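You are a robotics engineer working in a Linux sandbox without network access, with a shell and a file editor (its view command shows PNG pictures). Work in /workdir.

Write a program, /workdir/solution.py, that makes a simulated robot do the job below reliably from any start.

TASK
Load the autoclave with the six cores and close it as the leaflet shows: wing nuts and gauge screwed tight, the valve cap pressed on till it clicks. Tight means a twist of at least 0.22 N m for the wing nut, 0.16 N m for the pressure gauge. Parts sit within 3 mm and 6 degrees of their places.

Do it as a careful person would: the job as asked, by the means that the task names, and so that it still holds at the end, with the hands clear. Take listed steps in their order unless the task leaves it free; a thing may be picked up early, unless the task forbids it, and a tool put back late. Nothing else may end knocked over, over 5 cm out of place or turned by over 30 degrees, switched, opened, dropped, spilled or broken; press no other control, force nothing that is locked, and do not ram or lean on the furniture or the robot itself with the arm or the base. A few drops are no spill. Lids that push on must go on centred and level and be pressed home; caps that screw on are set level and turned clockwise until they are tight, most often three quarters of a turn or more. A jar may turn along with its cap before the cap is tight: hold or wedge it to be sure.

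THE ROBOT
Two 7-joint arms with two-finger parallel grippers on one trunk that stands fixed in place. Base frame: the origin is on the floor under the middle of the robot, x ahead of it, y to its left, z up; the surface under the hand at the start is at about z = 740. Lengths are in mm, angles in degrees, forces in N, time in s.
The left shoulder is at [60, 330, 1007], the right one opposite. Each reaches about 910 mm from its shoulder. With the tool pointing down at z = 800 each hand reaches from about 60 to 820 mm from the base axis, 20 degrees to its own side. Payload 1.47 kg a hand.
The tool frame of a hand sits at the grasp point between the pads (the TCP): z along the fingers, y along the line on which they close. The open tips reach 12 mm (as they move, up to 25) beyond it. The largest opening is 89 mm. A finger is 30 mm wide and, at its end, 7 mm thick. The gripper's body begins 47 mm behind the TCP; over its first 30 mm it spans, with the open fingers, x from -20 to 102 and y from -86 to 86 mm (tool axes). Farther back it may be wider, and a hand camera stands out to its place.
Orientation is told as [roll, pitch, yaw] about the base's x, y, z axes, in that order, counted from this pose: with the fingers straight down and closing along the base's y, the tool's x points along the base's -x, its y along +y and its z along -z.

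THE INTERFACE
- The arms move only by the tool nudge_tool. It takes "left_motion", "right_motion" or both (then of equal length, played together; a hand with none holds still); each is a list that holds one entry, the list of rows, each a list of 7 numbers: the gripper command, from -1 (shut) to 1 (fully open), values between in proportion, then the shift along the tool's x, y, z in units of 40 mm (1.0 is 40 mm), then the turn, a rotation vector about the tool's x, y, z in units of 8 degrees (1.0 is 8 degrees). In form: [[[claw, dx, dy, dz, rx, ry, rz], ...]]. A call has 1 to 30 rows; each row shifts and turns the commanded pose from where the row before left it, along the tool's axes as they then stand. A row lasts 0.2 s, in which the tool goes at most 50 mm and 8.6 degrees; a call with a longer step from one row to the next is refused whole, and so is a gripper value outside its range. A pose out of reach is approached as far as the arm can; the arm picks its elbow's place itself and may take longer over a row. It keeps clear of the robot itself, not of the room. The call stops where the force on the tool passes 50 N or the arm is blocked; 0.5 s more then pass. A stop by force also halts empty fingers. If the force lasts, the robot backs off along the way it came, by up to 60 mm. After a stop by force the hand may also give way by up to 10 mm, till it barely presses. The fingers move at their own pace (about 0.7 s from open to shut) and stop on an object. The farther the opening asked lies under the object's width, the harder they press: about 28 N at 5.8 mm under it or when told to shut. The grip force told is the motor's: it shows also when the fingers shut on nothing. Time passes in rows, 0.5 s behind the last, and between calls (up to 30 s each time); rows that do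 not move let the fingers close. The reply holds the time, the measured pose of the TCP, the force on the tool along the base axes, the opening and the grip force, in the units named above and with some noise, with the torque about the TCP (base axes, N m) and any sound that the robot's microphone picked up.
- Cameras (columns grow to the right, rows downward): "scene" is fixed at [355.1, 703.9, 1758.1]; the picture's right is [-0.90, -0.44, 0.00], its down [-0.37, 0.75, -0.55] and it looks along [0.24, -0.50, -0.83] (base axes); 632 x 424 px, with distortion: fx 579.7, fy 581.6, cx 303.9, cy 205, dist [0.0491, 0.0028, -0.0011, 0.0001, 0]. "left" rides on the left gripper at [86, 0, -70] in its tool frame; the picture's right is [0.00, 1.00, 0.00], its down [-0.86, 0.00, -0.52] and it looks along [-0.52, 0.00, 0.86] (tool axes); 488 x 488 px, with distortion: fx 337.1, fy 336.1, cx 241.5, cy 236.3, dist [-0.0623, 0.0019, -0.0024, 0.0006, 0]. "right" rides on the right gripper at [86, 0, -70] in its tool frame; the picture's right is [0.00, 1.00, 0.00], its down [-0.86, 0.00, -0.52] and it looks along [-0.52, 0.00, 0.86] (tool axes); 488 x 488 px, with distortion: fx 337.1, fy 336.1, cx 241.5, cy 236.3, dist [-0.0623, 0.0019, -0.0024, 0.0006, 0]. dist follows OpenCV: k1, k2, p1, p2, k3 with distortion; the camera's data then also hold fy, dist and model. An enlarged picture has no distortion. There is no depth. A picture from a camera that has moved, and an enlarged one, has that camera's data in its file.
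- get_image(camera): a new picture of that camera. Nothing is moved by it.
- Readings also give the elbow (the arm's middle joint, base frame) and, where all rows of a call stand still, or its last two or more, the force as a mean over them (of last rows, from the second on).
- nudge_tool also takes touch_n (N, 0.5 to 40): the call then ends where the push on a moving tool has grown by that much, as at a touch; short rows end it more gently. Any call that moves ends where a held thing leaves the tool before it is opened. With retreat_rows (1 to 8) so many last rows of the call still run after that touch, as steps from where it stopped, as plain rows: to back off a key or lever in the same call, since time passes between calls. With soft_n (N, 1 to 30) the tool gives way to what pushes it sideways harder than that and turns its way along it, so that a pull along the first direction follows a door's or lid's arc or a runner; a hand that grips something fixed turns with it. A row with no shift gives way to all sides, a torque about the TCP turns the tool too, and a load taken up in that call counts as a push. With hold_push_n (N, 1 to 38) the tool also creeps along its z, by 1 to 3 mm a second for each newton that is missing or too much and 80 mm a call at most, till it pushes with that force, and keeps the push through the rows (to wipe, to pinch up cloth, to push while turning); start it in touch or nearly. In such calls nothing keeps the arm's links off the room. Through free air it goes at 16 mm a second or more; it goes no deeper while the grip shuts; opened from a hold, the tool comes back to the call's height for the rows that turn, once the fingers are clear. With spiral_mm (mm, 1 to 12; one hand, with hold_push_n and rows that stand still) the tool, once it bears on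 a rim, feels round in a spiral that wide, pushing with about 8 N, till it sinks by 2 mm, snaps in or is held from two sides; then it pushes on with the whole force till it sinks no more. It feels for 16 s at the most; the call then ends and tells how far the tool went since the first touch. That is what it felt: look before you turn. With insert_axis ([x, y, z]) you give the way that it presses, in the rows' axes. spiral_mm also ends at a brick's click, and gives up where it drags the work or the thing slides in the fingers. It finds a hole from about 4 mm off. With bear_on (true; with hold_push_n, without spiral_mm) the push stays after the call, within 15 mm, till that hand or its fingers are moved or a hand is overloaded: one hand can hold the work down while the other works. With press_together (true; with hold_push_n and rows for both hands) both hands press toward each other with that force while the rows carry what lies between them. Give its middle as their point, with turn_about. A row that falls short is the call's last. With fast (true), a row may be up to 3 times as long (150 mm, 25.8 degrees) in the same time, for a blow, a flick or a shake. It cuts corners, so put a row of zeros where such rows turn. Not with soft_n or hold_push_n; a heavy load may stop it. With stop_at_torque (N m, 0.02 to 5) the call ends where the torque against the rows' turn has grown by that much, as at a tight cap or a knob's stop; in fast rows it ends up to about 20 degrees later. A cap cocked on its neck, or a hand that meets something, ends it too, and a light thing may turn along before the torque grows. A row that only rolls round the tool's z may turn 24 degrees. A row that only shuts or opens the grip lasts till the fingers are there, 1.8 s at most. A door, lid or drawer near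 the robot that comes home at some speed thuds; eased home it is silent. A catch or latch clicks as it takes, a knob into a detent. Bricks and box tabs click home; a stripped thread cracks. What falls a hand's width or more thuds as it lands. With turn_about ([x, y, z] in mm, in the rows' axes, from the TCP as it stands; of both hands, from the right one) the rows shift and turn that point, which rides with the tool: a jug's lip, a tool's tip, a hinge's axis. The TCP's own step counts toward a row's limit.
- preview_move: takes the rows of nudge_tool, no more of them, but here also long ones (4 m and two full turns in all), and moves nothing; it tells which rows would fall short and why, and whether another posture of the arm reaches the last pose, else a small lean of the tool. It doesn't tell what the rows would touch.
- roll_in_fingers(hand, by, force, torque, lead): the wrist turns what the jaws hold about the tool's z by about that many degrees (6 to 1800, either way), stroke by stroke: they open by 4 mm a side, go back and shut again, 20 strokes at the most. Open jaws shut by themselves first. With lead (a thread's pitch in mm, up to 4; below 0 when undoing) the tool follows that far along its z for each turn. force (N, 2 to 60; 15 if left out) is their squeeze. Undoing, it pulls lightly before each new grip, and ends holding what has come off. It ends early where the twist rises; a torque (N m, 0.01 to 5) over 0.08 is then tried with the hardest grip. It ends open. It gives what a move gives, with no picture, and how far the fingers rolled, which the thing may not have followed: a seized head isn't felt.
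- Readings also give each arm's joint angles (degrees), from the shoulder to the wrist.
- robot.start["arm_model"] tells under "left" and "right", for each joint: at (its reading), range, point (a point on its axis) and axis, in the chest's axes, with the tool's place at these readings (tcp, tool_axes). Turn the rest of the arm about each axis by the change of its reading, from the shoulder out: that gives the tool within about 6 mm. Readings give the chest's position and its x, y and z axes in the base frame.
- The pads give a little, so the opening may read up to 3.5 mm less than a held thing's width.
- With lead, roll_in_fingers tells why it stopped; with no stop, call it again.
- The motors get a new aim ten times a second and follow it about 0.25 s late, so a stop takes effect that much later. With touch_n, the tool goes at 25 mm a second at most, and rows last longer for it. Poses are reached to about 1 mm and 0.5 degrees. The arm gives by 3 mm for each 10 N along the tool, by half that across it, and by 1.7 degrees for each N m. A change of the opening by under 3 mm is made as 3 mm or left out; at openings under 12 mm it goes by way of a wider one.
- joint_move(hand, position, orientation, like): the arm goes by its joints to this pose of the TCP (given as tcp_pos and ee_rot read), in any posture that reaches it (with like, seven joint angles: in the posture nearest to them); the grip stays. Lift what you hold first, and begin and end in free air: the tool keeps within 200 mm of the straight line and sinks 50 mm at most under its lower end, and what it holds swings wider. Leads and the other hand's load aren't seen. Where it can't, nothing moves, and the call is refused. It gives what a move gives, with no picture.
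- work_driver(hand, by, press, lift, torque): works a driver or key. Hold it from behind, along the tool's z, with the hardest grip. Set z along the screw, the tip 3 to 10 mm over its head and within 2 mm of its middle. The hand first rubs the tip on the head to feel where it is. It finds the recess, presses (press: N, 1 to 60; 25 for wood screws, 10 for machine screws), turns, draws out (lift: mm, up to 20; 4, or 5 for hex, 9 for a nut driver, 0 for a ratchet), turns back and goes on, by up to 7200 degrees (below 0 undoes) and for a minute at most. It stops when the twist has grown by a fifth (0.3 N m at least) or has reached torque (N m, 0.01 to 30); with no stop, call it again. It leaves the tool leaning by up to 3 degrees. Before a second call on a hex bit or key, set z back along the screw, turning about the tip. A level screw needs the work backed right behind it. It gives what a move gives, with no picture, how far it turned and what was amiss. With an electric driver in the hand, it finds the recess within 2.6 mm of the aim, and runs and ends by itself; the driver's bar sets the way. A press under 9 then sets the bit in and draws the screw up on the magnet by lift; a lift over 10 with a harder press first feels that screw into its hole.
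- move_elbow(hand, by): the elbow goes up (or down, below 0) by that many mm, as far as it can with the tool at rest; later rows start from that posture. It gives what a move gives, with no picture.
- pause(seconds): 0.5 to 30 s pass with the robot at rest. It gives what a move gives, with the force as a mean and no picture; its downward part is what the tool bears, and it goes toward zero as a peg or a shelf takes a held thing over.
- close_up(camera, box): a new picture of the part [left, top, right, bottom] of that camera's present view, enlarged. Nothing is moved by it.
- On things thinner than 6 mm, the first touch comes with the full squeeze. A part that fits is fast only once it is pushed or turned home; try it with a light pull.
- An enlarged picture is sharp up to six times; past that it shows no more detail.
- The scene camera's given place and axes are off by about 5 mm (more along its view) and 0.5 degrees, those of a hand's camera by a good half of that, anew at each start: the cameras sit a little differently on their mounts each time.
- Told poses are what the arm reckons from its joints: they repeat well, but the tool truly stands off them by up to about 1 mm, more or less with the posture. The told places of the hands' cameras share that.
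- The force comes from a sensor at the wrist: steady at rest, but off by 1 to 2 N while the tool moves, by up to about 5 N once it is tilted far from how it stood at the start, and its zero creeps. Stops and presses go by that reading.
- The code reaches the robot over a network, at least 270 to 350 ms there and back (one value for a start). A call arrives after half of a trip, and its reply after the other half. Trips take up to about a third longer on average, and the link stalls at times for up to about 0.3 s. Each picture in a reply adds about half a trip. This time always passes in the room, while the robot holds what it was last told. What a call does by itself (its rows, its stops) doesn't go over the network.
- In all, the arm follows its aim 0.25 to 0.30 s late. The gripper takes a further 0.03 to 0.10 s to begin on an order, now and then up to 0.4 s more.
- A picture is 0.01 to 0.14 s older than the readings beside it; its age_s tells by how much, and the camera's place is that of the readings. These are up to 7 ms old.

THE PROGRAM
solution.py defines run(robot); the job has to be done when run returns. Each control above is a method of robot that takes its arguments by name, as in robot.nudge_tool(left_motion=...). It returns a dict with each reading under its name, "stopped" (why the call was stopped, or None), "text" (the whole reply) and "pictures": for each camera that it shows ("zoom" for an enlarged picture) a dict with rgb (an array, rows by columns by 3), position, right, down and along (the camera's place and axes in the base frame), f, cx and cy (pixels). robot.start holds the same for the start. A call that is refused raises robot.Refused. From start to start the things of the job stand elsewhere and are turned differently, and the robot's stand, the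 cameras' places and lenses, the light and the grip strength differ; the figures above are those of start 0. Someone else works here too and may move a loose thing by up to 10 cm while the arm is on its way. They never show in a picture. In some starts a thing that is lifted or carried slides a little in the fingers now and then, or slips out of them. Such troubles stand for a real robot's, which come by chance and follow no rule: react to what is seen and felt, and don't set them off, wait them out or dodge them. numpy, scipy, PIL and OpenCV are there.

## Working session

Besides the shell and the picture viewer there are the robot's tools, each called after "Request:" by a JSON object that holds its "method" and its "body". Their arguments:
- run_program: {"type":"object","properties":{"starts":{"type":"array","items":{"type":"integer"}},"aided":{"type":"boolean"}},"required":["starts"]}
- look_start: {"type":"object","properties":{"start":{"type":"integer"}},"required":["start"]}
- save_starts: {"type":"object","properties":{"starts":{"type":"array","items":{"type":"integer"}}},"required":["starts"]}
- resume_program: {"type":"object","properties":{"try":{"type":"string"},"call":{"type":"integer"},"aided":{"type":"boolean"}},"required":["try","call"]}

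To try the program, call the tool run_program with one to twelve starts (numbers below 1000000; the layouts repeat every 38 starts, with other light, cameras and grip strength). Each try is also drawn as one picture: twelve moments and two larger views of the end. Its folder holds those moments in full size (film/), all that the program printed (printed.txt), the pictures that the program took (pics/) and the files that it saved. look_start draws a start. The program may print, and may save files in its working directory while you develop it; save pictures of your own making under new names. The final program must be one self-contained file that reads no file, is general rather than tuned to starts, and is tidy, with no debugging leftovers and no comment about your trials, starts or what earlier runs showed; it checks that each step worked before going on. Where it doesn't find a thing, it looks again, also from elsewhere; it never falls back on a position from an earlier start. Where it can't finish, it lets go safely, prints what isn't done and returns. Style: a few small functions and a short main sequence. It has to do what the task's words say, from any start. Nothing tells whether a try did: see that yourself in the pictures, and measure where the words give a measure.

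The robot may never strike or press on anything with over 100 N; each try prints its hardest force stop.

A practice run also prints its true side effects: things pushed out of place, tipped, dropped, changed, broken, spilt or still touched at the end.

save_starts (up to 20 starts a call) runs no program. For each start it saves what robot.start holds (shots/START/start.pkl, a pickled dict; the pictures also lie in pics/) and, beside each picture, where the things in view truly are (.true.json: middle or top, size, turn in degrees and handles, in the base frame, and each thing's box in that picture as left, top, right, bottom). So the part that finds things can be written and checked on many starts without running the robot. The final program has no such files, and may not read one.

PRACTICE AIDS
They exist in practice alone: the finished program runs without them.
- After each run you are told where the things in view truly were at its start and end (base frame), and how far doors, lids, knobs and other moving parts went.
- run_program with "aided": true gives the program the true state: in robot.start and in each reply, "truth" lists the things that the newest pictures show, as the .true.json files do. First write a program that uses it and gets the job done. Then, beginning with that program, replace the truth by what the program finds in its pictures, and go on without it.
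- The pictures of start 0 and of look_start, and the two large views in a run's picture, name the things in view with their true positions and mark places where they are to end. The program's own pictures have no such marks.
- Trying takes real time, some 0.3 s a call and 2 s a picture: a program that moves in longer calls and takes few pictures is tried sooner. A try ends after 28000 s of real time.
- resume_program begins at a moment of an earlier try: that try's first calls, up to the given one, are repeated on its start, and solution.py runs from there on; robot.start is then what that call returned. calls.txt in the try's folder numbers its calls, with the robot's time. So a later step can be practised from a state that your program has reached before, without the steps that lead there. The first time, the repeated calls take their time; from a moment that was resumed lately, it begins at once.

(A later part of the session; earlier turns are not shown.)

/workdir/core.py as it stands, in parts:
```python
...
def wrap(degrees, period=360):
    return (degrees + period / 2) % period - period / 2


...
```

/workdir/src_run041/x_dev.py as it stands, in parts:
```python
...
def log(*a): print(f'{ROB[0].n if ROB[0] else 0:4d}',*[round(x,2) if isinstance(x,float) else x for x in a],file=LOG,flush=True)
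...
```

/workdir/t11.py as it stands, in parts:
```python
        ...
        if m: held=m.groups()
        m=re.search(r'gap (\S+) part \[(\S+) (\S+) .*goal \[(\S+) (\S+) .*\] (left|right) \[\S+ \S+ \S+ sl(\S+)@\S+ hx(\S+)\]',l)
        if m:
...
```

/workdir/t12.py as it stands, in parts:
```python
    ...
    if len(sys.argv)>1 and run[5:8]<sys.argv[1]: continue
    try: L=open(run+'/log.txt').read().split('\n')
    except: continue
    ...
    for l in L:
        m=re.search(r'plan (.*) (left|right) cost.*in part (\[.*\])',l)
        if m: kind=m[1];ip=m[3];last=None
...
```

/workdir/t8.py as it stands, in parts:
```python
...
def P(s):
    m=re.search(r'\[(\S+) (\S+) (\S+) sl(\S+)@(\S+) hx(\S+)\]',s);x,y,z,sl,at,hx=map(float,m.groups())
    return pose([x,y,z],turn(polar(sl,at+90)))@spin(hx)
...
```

View /workdir/v/a.png

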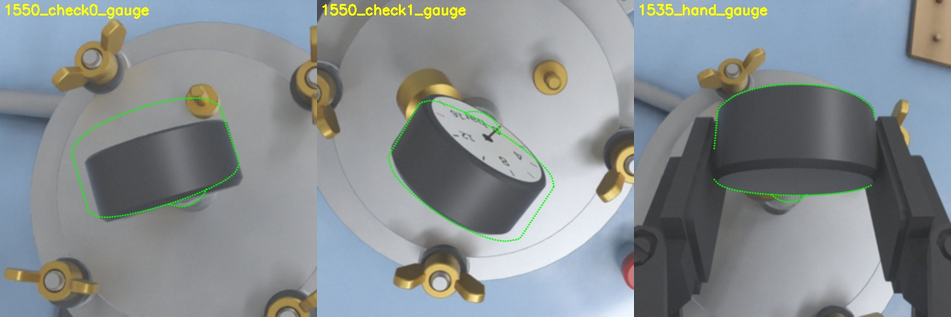

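```bash
cd /workdir && cat > t15.py <<'EOF'
"""direct placements of a kind: grip, tries, last gap, touch"""
import re,glob,sys,numpy as np
from core import *
def P(s):
    m=re.search(r'\[(\S+) (\S+) (\S+) sl(\S+)@(\S+) hx(\S+)\]',s);return list(map(float,m.groups()))
rows=[]
for run in sorted(sum((glob.glob('runs/'+p+'*') for p in sys.argv[2:]),[])):
    cur=None
    for l in open(run+'/log.txt'):
        m=re.search(r'plan (.*) (left|right) cost',l)
        if m:
            cur=None
            if m[1]==sys.argv[1] and 'direct' in l:
                x,y,z,sl,at,hx=P(l[l.index('in part'):]);t=(180-sl)*(1 if abs(wrap(at-hx))<90 else -1)
                cur=dict(run=run[5:],n=int(l.split()[0]),t=t,g=[],touch=[],sh=[],off=[],chk='');rows.append(cur)
        if not cur: continue
        m=re.search(r'in hand .* (\S+)$',l)
        if m: cur['sh'].append(float(m[1]))
        m=re.search(r'gap (\S+) part \[(\S+) (\S+) .*goal \[(\S+) (\S+) ',l)
        if m: cur['g'].append(float(m[1]));cur['touch'].append('TOUCH' in l);cur['off'].append(np.hypot(float(m[2])-float(m[4]),float(m[3])-float(m[5])))
        m=re.search(r'check .* (\S+)$',l)
        if m and not cur['chk']: cur['chk']=m[1]
rows=[r for r in rows if r['g']]
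if len(rows)<30:
    for r in sorted(rows,key=lambda r:r['t']): print(r['run'],r['n'],'t %.0f'%r['t'],r['g'],'touch',r['touch'][-1],'share',r['sh'][0],'check',r['chk'])
else:
    for lo,hi in ((-90,-50),(-50,-25),(-25,-5),(-5,5),(5,25),(25,50),(50,90)):
        R=[r for r in rows if lo<=r['t']<hi];print((lo,hi),len(R),'tries',sorted(len(r['g']) for r in R),'no touch',[(r['g'][-1],r['chk']) for r in R if not r['touch'][-1]])
    print('last gaps',np.percentile([r['g'][-1] for r in rows],[0,5,50,95,100]),'misses',np.percentile([g for r in rows for g in r['g'][:-1]],[0,5,50,95,100]))
EOF
python3 t15.py gauge 038 039 04; python3 t15.py "wing nut" 038 039 04;  python3 t15.py washer 038 039 04; python3 t15.py "valve cap" 038 039 04
```

```text
045_start19 1378 t -62 [3.6, 3.5, -0.9] touch False share 0.63 check 0.19
041_start9 1294 t -57 [4.3, 2.0] touch True share 0.75 check 0.73
046_start3 1825 t -57 [0.1] touch True share 0.69 check 0.82
046_start4 1400 t -57 [4.7, 1.0] touch True share 0.82 check 0.7
045_start1 1373 t -55 [4.2, -0.8] touch True share 0.9 check 0.18
046_start0 1209 t -55 [4.3, 4.1, 4.2, 4.1, 3.9, 4.2, 3.9, -0.6] touch True share 0.82 check 0.8
046_start11 1604 t -55 [4.0, 4.3, -0.6] touch True share 0.79 check 0.81
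041_start12 1402 t 48 [4.3, 0.1] touch True share 0.9 check 0.8
040_start7 1347 t 55 [3.9, -0.0] touch True share 0.86 check 0.89
041_start40 1474 t 55 [-1.3] touch False share 0.91 check 0.91
045_start18 1405 t 55 [-0.7] touch False share 0.93 check 0.86
045_start19 1487 t 55 [3.6, 2.9, -1.4] touch True share 0.61 check 0.93
045_start11 1511 t 57 [2.5, -0.7] touch True share 0.86 check 0.87
046_start11 1477 t 57 [4.0, 4.7, 4.3, 4.5, 4.6, 4.4, 4.5, -2.3] touch False share 0.91 check 0.32
(-90, -50) 8 tries [1, 1, 1, 1, 3, 3, 3, 6] no touch [(1.2, '0.76')]
(-50, -25) 5 tries [1, 1, 1, 1, 3] no touch []
(-25, -5) 2 tries [1, 3] no touch [(0.4, '0.81')]
(-5, 5) 19 tries [1, 1, 1, 1, 1, 1, 1, 1, 1, 1, 1, 1, 1, 1, 1, 1, 1, 1, 3] no touch [(-1.3, '0.79'), (-0.2, '0.9')]
(5, 25) 1 tries [1] no touch []
(25, 50) 0 tries [] no touch []
(50, 90) 23 tries [1, 1, 1, 1, 1, 1, 1, 1, 1, 1, 1, 1, 1, 1, 1, 1, 1, 3, 3, 3, 3, 3, 5] no touch [(0.2, '0.78'), (-1.0, '0.78'), (0.2, '0.67')]
last gaps [-1.5   -0.745  0.15   1.26   2.1  ] misses [4.5  4.75 6.2  8.6  8.8 ]
(-90, -50) 0 tries [] no touch []
(-50, -25) 0 tries [] no touch []
(-25, -5) 4 tries [1, 1, 1, 3] no touch []
(-5, 5) 51 tries [1, 1, 1, 1, 1, 1, 1, 1, 1, 1, 1, 1, 1, 1, 1, 1, 1, 1, 1, 1, 1, 1, 1, 1, 1, 1, 1, 1, 1, 1, 2, 2, 3, 3, 3, 3, 3, 3, 3, 3, 3, 3, 3, 3, 3, 3, 4, 4, 5, 6, 9] no touch [(8.9, '0.69')]
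(5, 25) 10 tries [1, 1, 1, 1, 1, 1, 1, 3, 3, 3] no touch []
(25, 50) 0 tries [] no touch []
(50, 90) 0 tries [] no touch []
last gaps [1.8  3.22 5.1  7.2  8.9 ] misses [15.4 16.4 17.4 18.5 19.1]
045_start18 1526 t -55 [1.1] touch False share 1.0 check 0.84
041_start9 1405 t -30 [12.0, 12.4, 0.6] touch True share 0.91 check 0.79
046_start0 1382 t -30 [0.3] touch True share 0.84 check 0.57
040_start7 1424 t -10 [11.6, 13.4, 0.7] touch True share 0.84 check 0.9
041_start12 1476 t -10 [0.6] touch True share 0.83 check 0.9
046_start3 1893 t -10 [12.0, 13.3, 0.9] touch False share 0.92 check 0.86
046_start4 1477 t -10 [0.2] touch True share 0.94 check 0.7
041_start40 1539 t -0 [0.9] touch True share 0.87 check 0.87
045_start11 1588 t -0 [13.9, 13.3, 0.1] touch False share 0.91 check 0.85
046_start11 1688 t -0 [12.3, 13.1, 0.2] touch False share 0.95 check 0.79
045_start19 1604 t 10 [13.0] touch True share 0.84 check 0.08
045_start19 1645 t 10 [13.1, 12.4, 10.3, 12.7, 0.1] touch False share 0.87 check 0.86
```

```bash
cd /workdir; ls; wc -l src/*.py
```

```text
__pycache__
ck.sh
core.py
d1.py
d2.py
d3.py
dv.py
dvo.py
e1.py
e2.py
e3.py
e4.py
e5.py
ed.py
final.sh
lg.sh
m1.py
m10.py
m11.py
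m12.py
m2.py
m3.py
m4.py
m5.py
m6.py
m7.py
m8.py
m9.py
mk.sh
mont.py
off.py
pics
runs
rz.py
sh.sh
shots
solution.py
src
src_bak5
src_run033
src_run038
src_run041
st.py
start0
sv.py
t1.py
t10.py
t11.py
t12.py
t13.py
t14.py
t15.py
t2.py
t3.py
t4.py
t5.py
t6.py
t7.py
t8.py
t9.py
tr.sh
truth.py
v
vis.py
    76 src/a_head.py
   141 src/b_arm.py
    88 src/c_view.py
   148 src/d_fit.py
   125 src/e_parts.py
   133 src/f_room.py
   160 src/g_find.py
   336 src/h_handle.py
   218 src/i_steps.py
    21 src/x1.py
    19 src/x2.py
    19 src/x3.py
    21 src/x4.py
    23 src/x5.py
    10 src/x6.py
    32 src/x7.py
    59 src/x_base.py
    39 src/x_dev.py
    45 src/x_exp.py
    13 src/y1.py
    14 src/y10.py
    46 src/y11.py
    18 src/y12.py
    14 src/y13.py
     7 src/y14.py
    11 src/y2.py
    20 src/y3.py
    40 src/y4.py
    51 src/y5.py
    51 src/y6.py
     9 src/y7.py
    13 src/y8.py
     5 src/y9.py
  2025 total
```

```bash
cd /workdir; cat src/h_handle.py
```

```text
# ---------------------------------------------------------------- planning

def squared(kind, frame):
    """A part's pose made exactly upright if it nearly is, or with its x axis level if it lies and that makes no odds."""
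    roll = wrap(heading(frame[2]) + 90, 180)
    if slant(frame) < 5:
        return pose(frame[:3, 3]) @ spin(heading(frame[:3, 0]))
    if slant(frame) > 45 and (kind.round or abs(roll) < 9):
        return frame @ spin(roll)
    return frame


def strain(arm, tools, usable):
    """How awkward the usable poses are for the arm; infinite for the rest, and out of reach or by the parked arm."""
    ease, usable = np.full(len(tools), -99.0), usable & (tools[:, 2, 2] < -0.38)
    for back in (0, 200):
        usable &= np.linalg.norm(tools[:, :2, 3] - back * tools[:, :2, 2] - arm.home[:2, 3] * [1, -1], axis=1) > 270
    if usable.any():
        ease[usable] = arm.solve(tools[usable])[1]
    return np.where(ease < -24, np.inf, np.maximum(0, 15 - ease) / 20) + 2 * (1 + tools[:, 2, 2])


def lifted(tools, by):
    return tools + np.multiply.outer(by, pose(UP) - np.eye(4))


def grasps(bench, kind, frame, tight, wide):
    """For each arm and way to hold the part, the best pose to take it from: cost, arm, grip and tool pose."""
    found = []
    for grip in kind.grips:
        parts = np.tile(squared(kind, frame) @ kind.turns, (len(grip.tools), 1, 1))
        tools, hand = parts @ np.repeat(grip.tools, len(kind.turns), axis=0), hand_points(grip.width, grip.width + 12)
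        sunk = np.where(tight > TABLE, tight, TABLE - 3) if grip.shallow else tight
        tools = lifted(tools, np.maximum(0, 1.5 - gaps(sunk, tools, hand)))
        bite = grip.bite(np.linalg.inv(parts) @ raised(tools, 2.5 * grip.shallow))
        cost = 1.5 * (1 - bite) + 0.5 * (gaps(wide, tools, hand) < 1) + bench.doubt * bench.dice.random(len(tools))
        usable = (bite > grip.least) & (np.abs(tools[:, 2, 1]) < 0.4)
        for arm in bench.arms:
            total = cost + np.maximum(*(strain(arm, lifted(tools, by), usable) for by in (0, 110)))
            total = total.reshape(len(grip.tools), -1)
            best = total.argmin(1) + len(kind.turns) * np.arange(len(total))
            found += [(total.flat[i], arm, grip, tools[i], parts[i]) for i in best if np.isfinite(total.flat[i])]
    return sorted(found, key=lambda entry: entry[0])


def landing(reliefs, arm, grip, held, seats, drop):
    """The cost of the best seat for a part so held, that seat, and how far above it the hand may have to let go."""
    tools, hand = seats @ inverse(held), hand_points(grip.width + 4)
    rise, worst = (np.maximum(-3, 1 - gaps(relief, tools, hand)) for relief in reliefs)
    hover = np.clip(TABLE + 160 - seats[:, 2, 3], 30, 110)
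    cost = np.maximum(*(strain(arm, lifted(tools, by), rise < drop) for by in (rise, hover)))
    cost += (rise + 3) / 5 + np.minimum(worst - rise, 15) / 25
    return cost.min(), seats[cost.argmin()], rise[cost.argmin()]


def free_spots(bench, kind, frame, shoulder):
    """Bare places on the bench from which the arm with this shoulder takes a part with ease."""
    room = bench.room((kind.shape, frame))
    spots = block(range(300, 800, 15), range(-500, 500, 15), [TABLE])
    clear = under(room, spots) - kind.shape.radius
    cost = (np.abs(np.linalg.norm((spots - shoulder)[:, :2], axis=1) - 480) + np.linalg.norm(spots - frame[:3, 3], axis=1) / 3
            - 4 * np.minimum(clear, 55) + 60 * bench.doubt * bench.dice.random(len(spots)))
    chosen = []
    for spot in spots[np.argsort(cost)][clear[np.argsort(cost)] > 15]:
        if len(chosen) < 6 and all(np.linalg.norm(spot - other) > 90 for other in chosen):
            chosen.append(spot)
    return chosen


def set_down(kind, spot, yaws, tips):
    """Poses on the bench at this spot, tipped about the part's x axis by so many degrees."""
    tipped = [pose(axes=turn([tip, 0, 0])) for tip in tips]
    return np.array([pose(spot) @ spin(yaw) @ raised(frame, -apply(frame, kind.shape.corners)[:, 2].min())
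                     for yaw in yaws for frame in tipped])


def plan(bench, kind, frame, seats):
    """Arm, grip, tool pose, the part's pose and its goals: the seats if one grasp serves, else a place on the bench.

    There the part is stood up if that can be done; a wing nut rights itself from a lean. None if no hand can take it.
    """
    reliefs = [bench.relief(margin, without=(kind.shape, frame)) for margin in (2, 5)]
    options = grasps(bench, kind, frame, *reliefs)
    shoulder = bench.nearest(seats[0, :3, 3] * [1, (-1) ** (bench.relays // 2), 1]).shoulder
    spots = free_spots(bench, kind, frame, shoulder)
    limit = 4 + kind.drop / 5 + bench.relays if bench.doubt < 0.8 or bench.relays else 0
    leans = (0, -27, 27) if kind is NUT else [0]
    tiers = [(seats, kind.drop * (1 + 0.1 * min(3, bench.relays)), limit)]
    tiers += [(set_down(kind, spot, range(0, 360, 30), leans), 3, 4 + bench.relays) for spot in spots]
    for spot in spots * int(slant(frame) > 45):
        yaws = heading(spot - shoulder) + np.array([-130, -90, -50])
        tiers.append((np.vstack([goal @ kind.turns for goal in set_down(kind, spot, yaws, [90])]), 6, 4))
    for goals, drop, limit in tiers + [(goals, drop, np.inf) for goals, drop, _ in tiers]:
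        best = limit, None
        for cost, arm, grip, tool, part in options:
            if cost < best[0] and not (grip.shallow and goals is seats):
                cost += landing(reliefs, arm, grip, inverse(tool) @ part, goals, drop)[0]
                best = min(best, (cost, (arm, grip, tool, part, goals)), key=lambda entry: entry[0])
        if best[1]:
            log("plan", kind.name, best[1][0].name, "cost", round(best[0], 2), "of", len(options), "direct" if goals is seats else "relay " + desc(goals[0]), "tool", desc(best[1][2]), "in part", desc(inverse(best[1][3]) @ best[1][2]))  #D
            return best[1]
    return None


# ---------------------------------------------------------------- handling

SEARCH = [np.zeros(3), *polar(1.3, [0, 180, 60, 240, 120, 300]), *polar(2.6, [30, 210, 90, 270, 150, 330])]


def line_up(arm, tool, tries=2):
    """Brings the hand right over the pose by its readings, from which the aim drifts off."""
    for _ in range(tries):
        log("    off", arm.pose[:3, 3] - tool[:3, 3])  #D
        arm.aim = arm.pose
        arm.move(raised(tool, max(0, arm.pose[2, 3] - tool[2, 3])))
        if apart(arm.pose, tool) < 0.5:
            break
    log("    off end", arm.pose[:3, 3] - tool[:3, 3])  #D


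def lower(arm, tool, step=10):
    """Takes the hand straight down to the pose or to a touch; returns how far short it stayed."""
    line_up(arm, tool)
    if arm.pose[2, 3] - tool[2, 3] <= 8 or step <= 2 or not arm.move(raised(tool, 8), step=step, touch_n=5):
        arm.move(tool, step=2, touch_n=5, rest=1)
    log("    miss", arm.pose[:3, 3] - tool[:3, 3])  #D
    return arm.pose[2, 3] - tool[2, 3]


def steer(arm, tool):
    """Edges the hand closely over the pose; the arm sticks and slips round its aim."""
    for _ in range(8):
        log("    steer", arm.pose[:3, 3] - tool[:3, 3])  #D
        if apart(arm.pose, tool) < 0.35:
            break
        arm.move(pose(0.6 * (tool - arm.pose)[:3, 3]) @ arm.aim, rest=1)


def let_go(arm, room=5):
    """Eases off if the hand bears on something, opens the jaws a little and takes the hand up, in the plane of its pads."""
    if arm.stopped or arm.pose[2, 3] - arm.aim[2, 3] > 1:
        arm.move(raised(arm.aim, arm.pose[2, 3] - arm.aim[2, 3] + 0.5))
    arm.grip(max(arm.opening, arm.width + room))
    away = pose(35 * (UP - arm.aim[2, 1] * arm.aim[:3, 1]))
    arm.move(away @ arm.aim, step=6)
    arm.move(*arm.drawn_in([away @ arm.aim]))


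def tips_over(bench, tools, usable):
    """Takes a shut hand to just above the easiest of the usable poses; returns the arm and that pose."""
    costs = np.array([strain(arm, tools, usable) + 0.3 * (arm is not bench.working) for arm in bench.arms])
    if not np.isfinite(costs.min()):
        raise Trouble("no hand gets there")
    side, index = np.unravel_index(costs.argmin(), costs.shape)
    bench.arms[side].opening = 0
    glide(bench, bench.arms[side], tools[index])
    return bench.arms[side], tools[index]


def coax(bench, frame, goal):
    """Slides a core that rides on the rim of its ring into the ring, under the shut finger tips."""
    way, outward = polar(7, heading((goal - frame)[:3, 3])), heading(goal[:3, 3] - bench.pot[:3, 3])
    tools = np.array([pose(goal[:3, 3] + polar(1.5, outward, 26), pointing(outward + yaw, tilt)) @ pose([0, 0, -tip_reach(0)])
                      for yaw, tilt in ((180, 9), (0, -9))])
    arm, tool = tips_over(bench, pose(-0.4 * way) @ tools, gaps(bench.relief(1), tools, hand_points(0)) > -2)
    for _ in range(3):
        if 1 < lower(arm, raised(tool, -3), step=2) < 10:
            arm.move(pose(way) @ arm.aim, step=0.4, hold_push_n=5, insert_axis=(-arm.aim[2, :3]).tolist())
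            show(arm, "  coaxed")  #D
        arm.move(raised(arm.aim, 8), step=4)
    arm.move(raised(arm.aim, 70), step=10)


def pushes(kind, frame, way, relief):
    """Poses from which the shut hand can move a part this way, and how far down its side the tips then bear.

    Below 0 they stand on top of it.
    """
    centre, bearing, hand = np.append(middle(kind, frame)[:2], TABLE), heading(way), hand_points(0)
    own, tips = heights([(kind.shape, frame)]), hand[hand[:, 2] > tip_reach(0) - 15]
    back = np.max((centre - apply(frame, kind.shape.corners)) @ polar(1, bearing))
    leans = [np.eye(3)] + [turn(polar(lean, side)) for lean, side in product((15, 24, 40), range(0, 360, 45))]
    behind = [pose(centre - polar(back + gap, bearing) + polar(aside, bearing + 90), lean @ pointing(bearing + yaw))
              for lean, yaw, gap, aside in product(leans, (90, 270), (12, 26), (0, -9, 9, -18, 18))]
    on_top = [pose(centre, pointing(yaw, tilt)) @ pose([shift * np.sign(tilt), 0, 0])
              for yaw, tilt, shift in product(range(0, 360, 10), (-45, -25, 0, 14, 19, 30, 45, 55, 65), (15, 21))]
    tools = np.array(behind + on_top) @ pose([0, 0, -tip_reach(0)])
    clear = [gaps(relief, pose(share * way) @ tools, hand) for share in np.linspace(0, 1, 6)]
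    tools = lifted(tools, 2 - np.min(clear + [gaps(cv2.dilate(own, disc(3)), tools, hand)], axis=0))
    bite = -gaps(cv2.erode(own, disc(1)), pose(polar(back + 15, bearing)) @ tools, tips)
    usable = (bite > 2.5) | (gaps(cv2.erode(own, disc(3)), tools, tips) < 3)
    return tools[usable], np.where(bite > 2.5, np.minimum(bite, 14), -25)[usable]


def shove(bench, kind, frame):
    """Moves a part toward open bench with the shut finger tips; returns about where it is then."""
    relief, room = bench.relief(2, without=(kind.shape, frame)), bench.room((kind.shape, frame))
    centre, options = middle(kind, frame), []
    for way in polar(np.tile([75, 40], 18), range(0, 360, 10)):
        track = centre + np.outer(np.linspace(0.2, 1, 9), way)
        uphill = under(relief, track).max() > apply(frame, kind.shape.corners)[:, 2].min() + 5
        if uphill or not under(room, track[-1]) or centre[0] + 1.6 * way[0] < min(centre[0], bench.pot[0, 3] - 190):
            continue
        tools, bites = pushes(kind, frame, way, relief)
        gain = min(under(room, track[-1]), 90) / 12 + np.linalg.norm(way) / 15 - 2 * bench.doubt * bench.dice.random()
        gain += 10 * bool(grasps(bench, kind, pose(0.7 * way) @ frame, relief, relief))
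        for arm in bench.arms:
            costs = sum(strain(arm, pose(shift) @ tools, True) for shift in (0 * way, way, 100 * UP)) - bites / 4
            costs += np.linalg.norm(centre + way - arm.shoulder) / 40 - gain
            options += zip(costs, [arm] * len(tools), tools, bites, [way] * len(tools))
    cost, arm, tool, bite, way = min(options, key=lambda option: option[0], default=[np.inf] * 5)
    if not np.isfinite(cost):
        raise Trouble(f"the {kind.name} lies where no hand can take it")
    log("shove", kind.name, round(cost, 2), arm.name, desc(tool), way, bite)  #D
    arm.opening = 0
    glide(bench, arm, tool)
    lower(arm, tool if bite > 0 else raised(tool, -8))
    manner = {"touch_n": 12} if bite > 0 else {"hold_push_n": 5, "insert_axis": (-arm.aim[2, :3]).tolist()}
    arm.move(pose(way) @ arm.aim, step=3, **manner)
    show(arm, "  shoved")  #D
    arm.move(pose(40 * UP - 0.1 * way) @ arm.aim, step=10)
    return pose(0.8 * way) @ frame


def take(bench, kind, frame, seats):
    """Grips the part; returns the arm, the grip, the part's pose in the hand and where it can go. None if no hand can."""
    for _ in range(3):
        choice = plan(bench, kind, frame, seats)
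        if choice is None:
            return None
        arm, grip, tool, part, goals = choice
        arm.opening = grip.width + 12
        glide(bench, arm, tool)
        arm.move(rest=1)
        view = snap(arm, middle(kind, frame), kind.shape.radius + 20, bench.things())
        seen, share = fit([view], kind.shape, frame, (2, 2, 0.3, 0.5, 0.5, 3))
        log("  hover", desc(seen), round(share, 2))  #D
        drawn(view, (kind.shape, seen), name="hover_" + kind.name)  #D
        if share < 0.3:
            raise Trouble(f"the {kind.name} has moved")
        shift, frame = pose(middle(kind, seen) - middle(kind, frame)), seen
        if np.linalg.norm(shift[:3, 3]) < 2.5:
            break
    short = lower(arm, shift @ tool)
    if short > 3 + grip.shallow:
        show(arm, "  down")  #D
        raise Trouble(f"something is in the way of the {kind.name}")
    if short > 0.6 and not arm.stopped:
        arm.move(raised(arm.aim, -short), touch_n=5)
    arm.grip(0)
    show(arm, "  shut")  #D
    if abs(arm.width - grip.width) > 4:
        raise Trouble(f"the jaws have missed the {kind.name}")
    bench.spent.append((None, middle(kind, frame)))
    bench.ground = bench.cleared(kind.shape, frame)
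    return arm, grip, inverse(arm.pose) @ shift @ part, goals


def in_hand(bench, arm, kind, held):
    """Sees how the part now lies in the hand and, if the pot is in view, where exactly that stands."""
    arm.move(rest=1)
    start = arm.pose @ held
    view = snap(arm, middle(kind, start), kind.shape.radius + 15, bench.things())
    if arm.width > 3 and len(kind.shape.outline(view, start)[0]) < 60:
        log("  hidden in hand")  #D
        return held
    turned = [start @ spin(by) for by in ([0] if kind.round else (0, -5, 5, -12, 12))]
    swung = [nudged(start, by * np.eye(6)[4], kind.shape.middle, arm.pose[:3, :3]) for by in (-12, 12)]
    firm, slid = (max((fit([view], kind.shape, frame, spread, reach, arm.pose[:3, :3]) for frame in frames), key=lambda entry: entry[1])
                  for frames, spread, reach in ((turned, (1.5, 1, 0.03, 2, 0.1, 6), 3), (turned + swung, (1.5, 1, 3, 2, 6, 6), 6)))
    frame, share = slid if slid[1] > firm[1] + 0.1 else firm
    if kind.round:
        frame = frame @ spin(-heading((inverse(start) @ frame)[:3, 0]))
    log("    firm", desc(inverse(arm.pose) @ firm[0]), round(firm[1], 2), "slid", desc(inverse(arm.pose) @ slid[0]), round(slid[1], 2))  #D
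    log("  in hand", desc(held), "->", desc(inverse(arm.pose) @ frame), round(share, 2))  #D
    drawn(view, (kind.shape, frame), name="hand_" + kind.name)  #D
    if share < 0.3 or arm.width < 3:
        raise Trouble(f"the {kind.name} is not in the hand as it should be")
    if apart(frame, bench.pot) < 100:
        refit_pot(bench, arm, (kind.shape, frame))
    return inverse(arm.pose) @ frame


def deliver(bench, arm, kind, grip, held, goals, drop, slack):
    """Lifts the part and sets it down on the best of the goals, trying round it where it sticks. Returns that goal."""
    if arm.move(raised(arm.aim, 25), step=10):
        raise Trouble(f"the {kind.name} did not come up")
    reliefs, seats = [bench.relief(margin) for margin in (2, 5)], inverse(bench.pot) @ goals
    for _ in range(3):
        _, goal, rise = landing(reliefs, arm, grip, held, bench.pot @ seats, drop + 20)
        glide(bench, arm, goal @ inverse(held), apply(held, kind.shape.corners))
        seat, before, held = inverse(bench.pot) @ goal, held, in_hand(bench, arm, kind, held)
        if np.abs(apply(held, kind.shape.corners) - apply(before, kind.shape.corners)).max() < 3:
            break
    for offset in SEARCH[:3 if kind is CORE else None]:
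        goal = bench.pot @ seat
        tool = pose(offset) @ goal @ inverse(held)
        halts = [height for height in (rise + 25, rise) if 3 < height < arm.pose[2, 3] - tool[2, 3] - 10]
        if all(lower(arm, raised(tool, height), step=3) < 2 for height in halts):
            lower(arm, raised(tool, -3), step=2)
        gap = arm.pose[2, 3] - tool[2, 3]
        show(arm, f"  set: rise {rise:.1f} gap {gap:.1f} part {desc(arm.pose @ held)} goal {desc(goal)}")  #D
        if abs(arm.width - grip.width) > 4:
            raise Trouble(f"the {kind.name} has left the hand")
        if gap < max(1.3 * rise + 1, slack):
            if min(rise, gap) > 3:
                arm.move(raised(arm.aim, 0.8), rest=1)
                steer(arm, raised(tool, gap + 1))
            return goal
        arm.move(raised(arm.aim, 5))
        held = in_hand(bench, arm, kind, held)
    raise Trouble(f"the {kind.name} does not go down")


def carry(bench, kind, frame, seats):
    """Takes the part to a seat, or to a better place on the bench; returns where. In trouble it puts it back."""
    taken = take(bench, kind, frame, seats)
    if taken is None:
        return shove(bench, kind, frame), False
    arm, grip, held, goals = taken
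    source = arm.pose
    for hand in bench.arms:
        hand.heard = ""
    try:
        goal = deliver(bench, arm, kind, grip, held, goals, *((kind.drop, kind.slack) if goals is seats else (3, 4)))
    except Trouble:
        arm.move(rest=3)
        if arm.width > 3:
            glide(bench, arm, source, apply(held, kind.shape.corners))
            lower(arm, source, step=2)
        raise
    let_go(arm, 5 if goals is seats else 12)
    bench.relays += goals is not seats
    return goal, goals is seats
```

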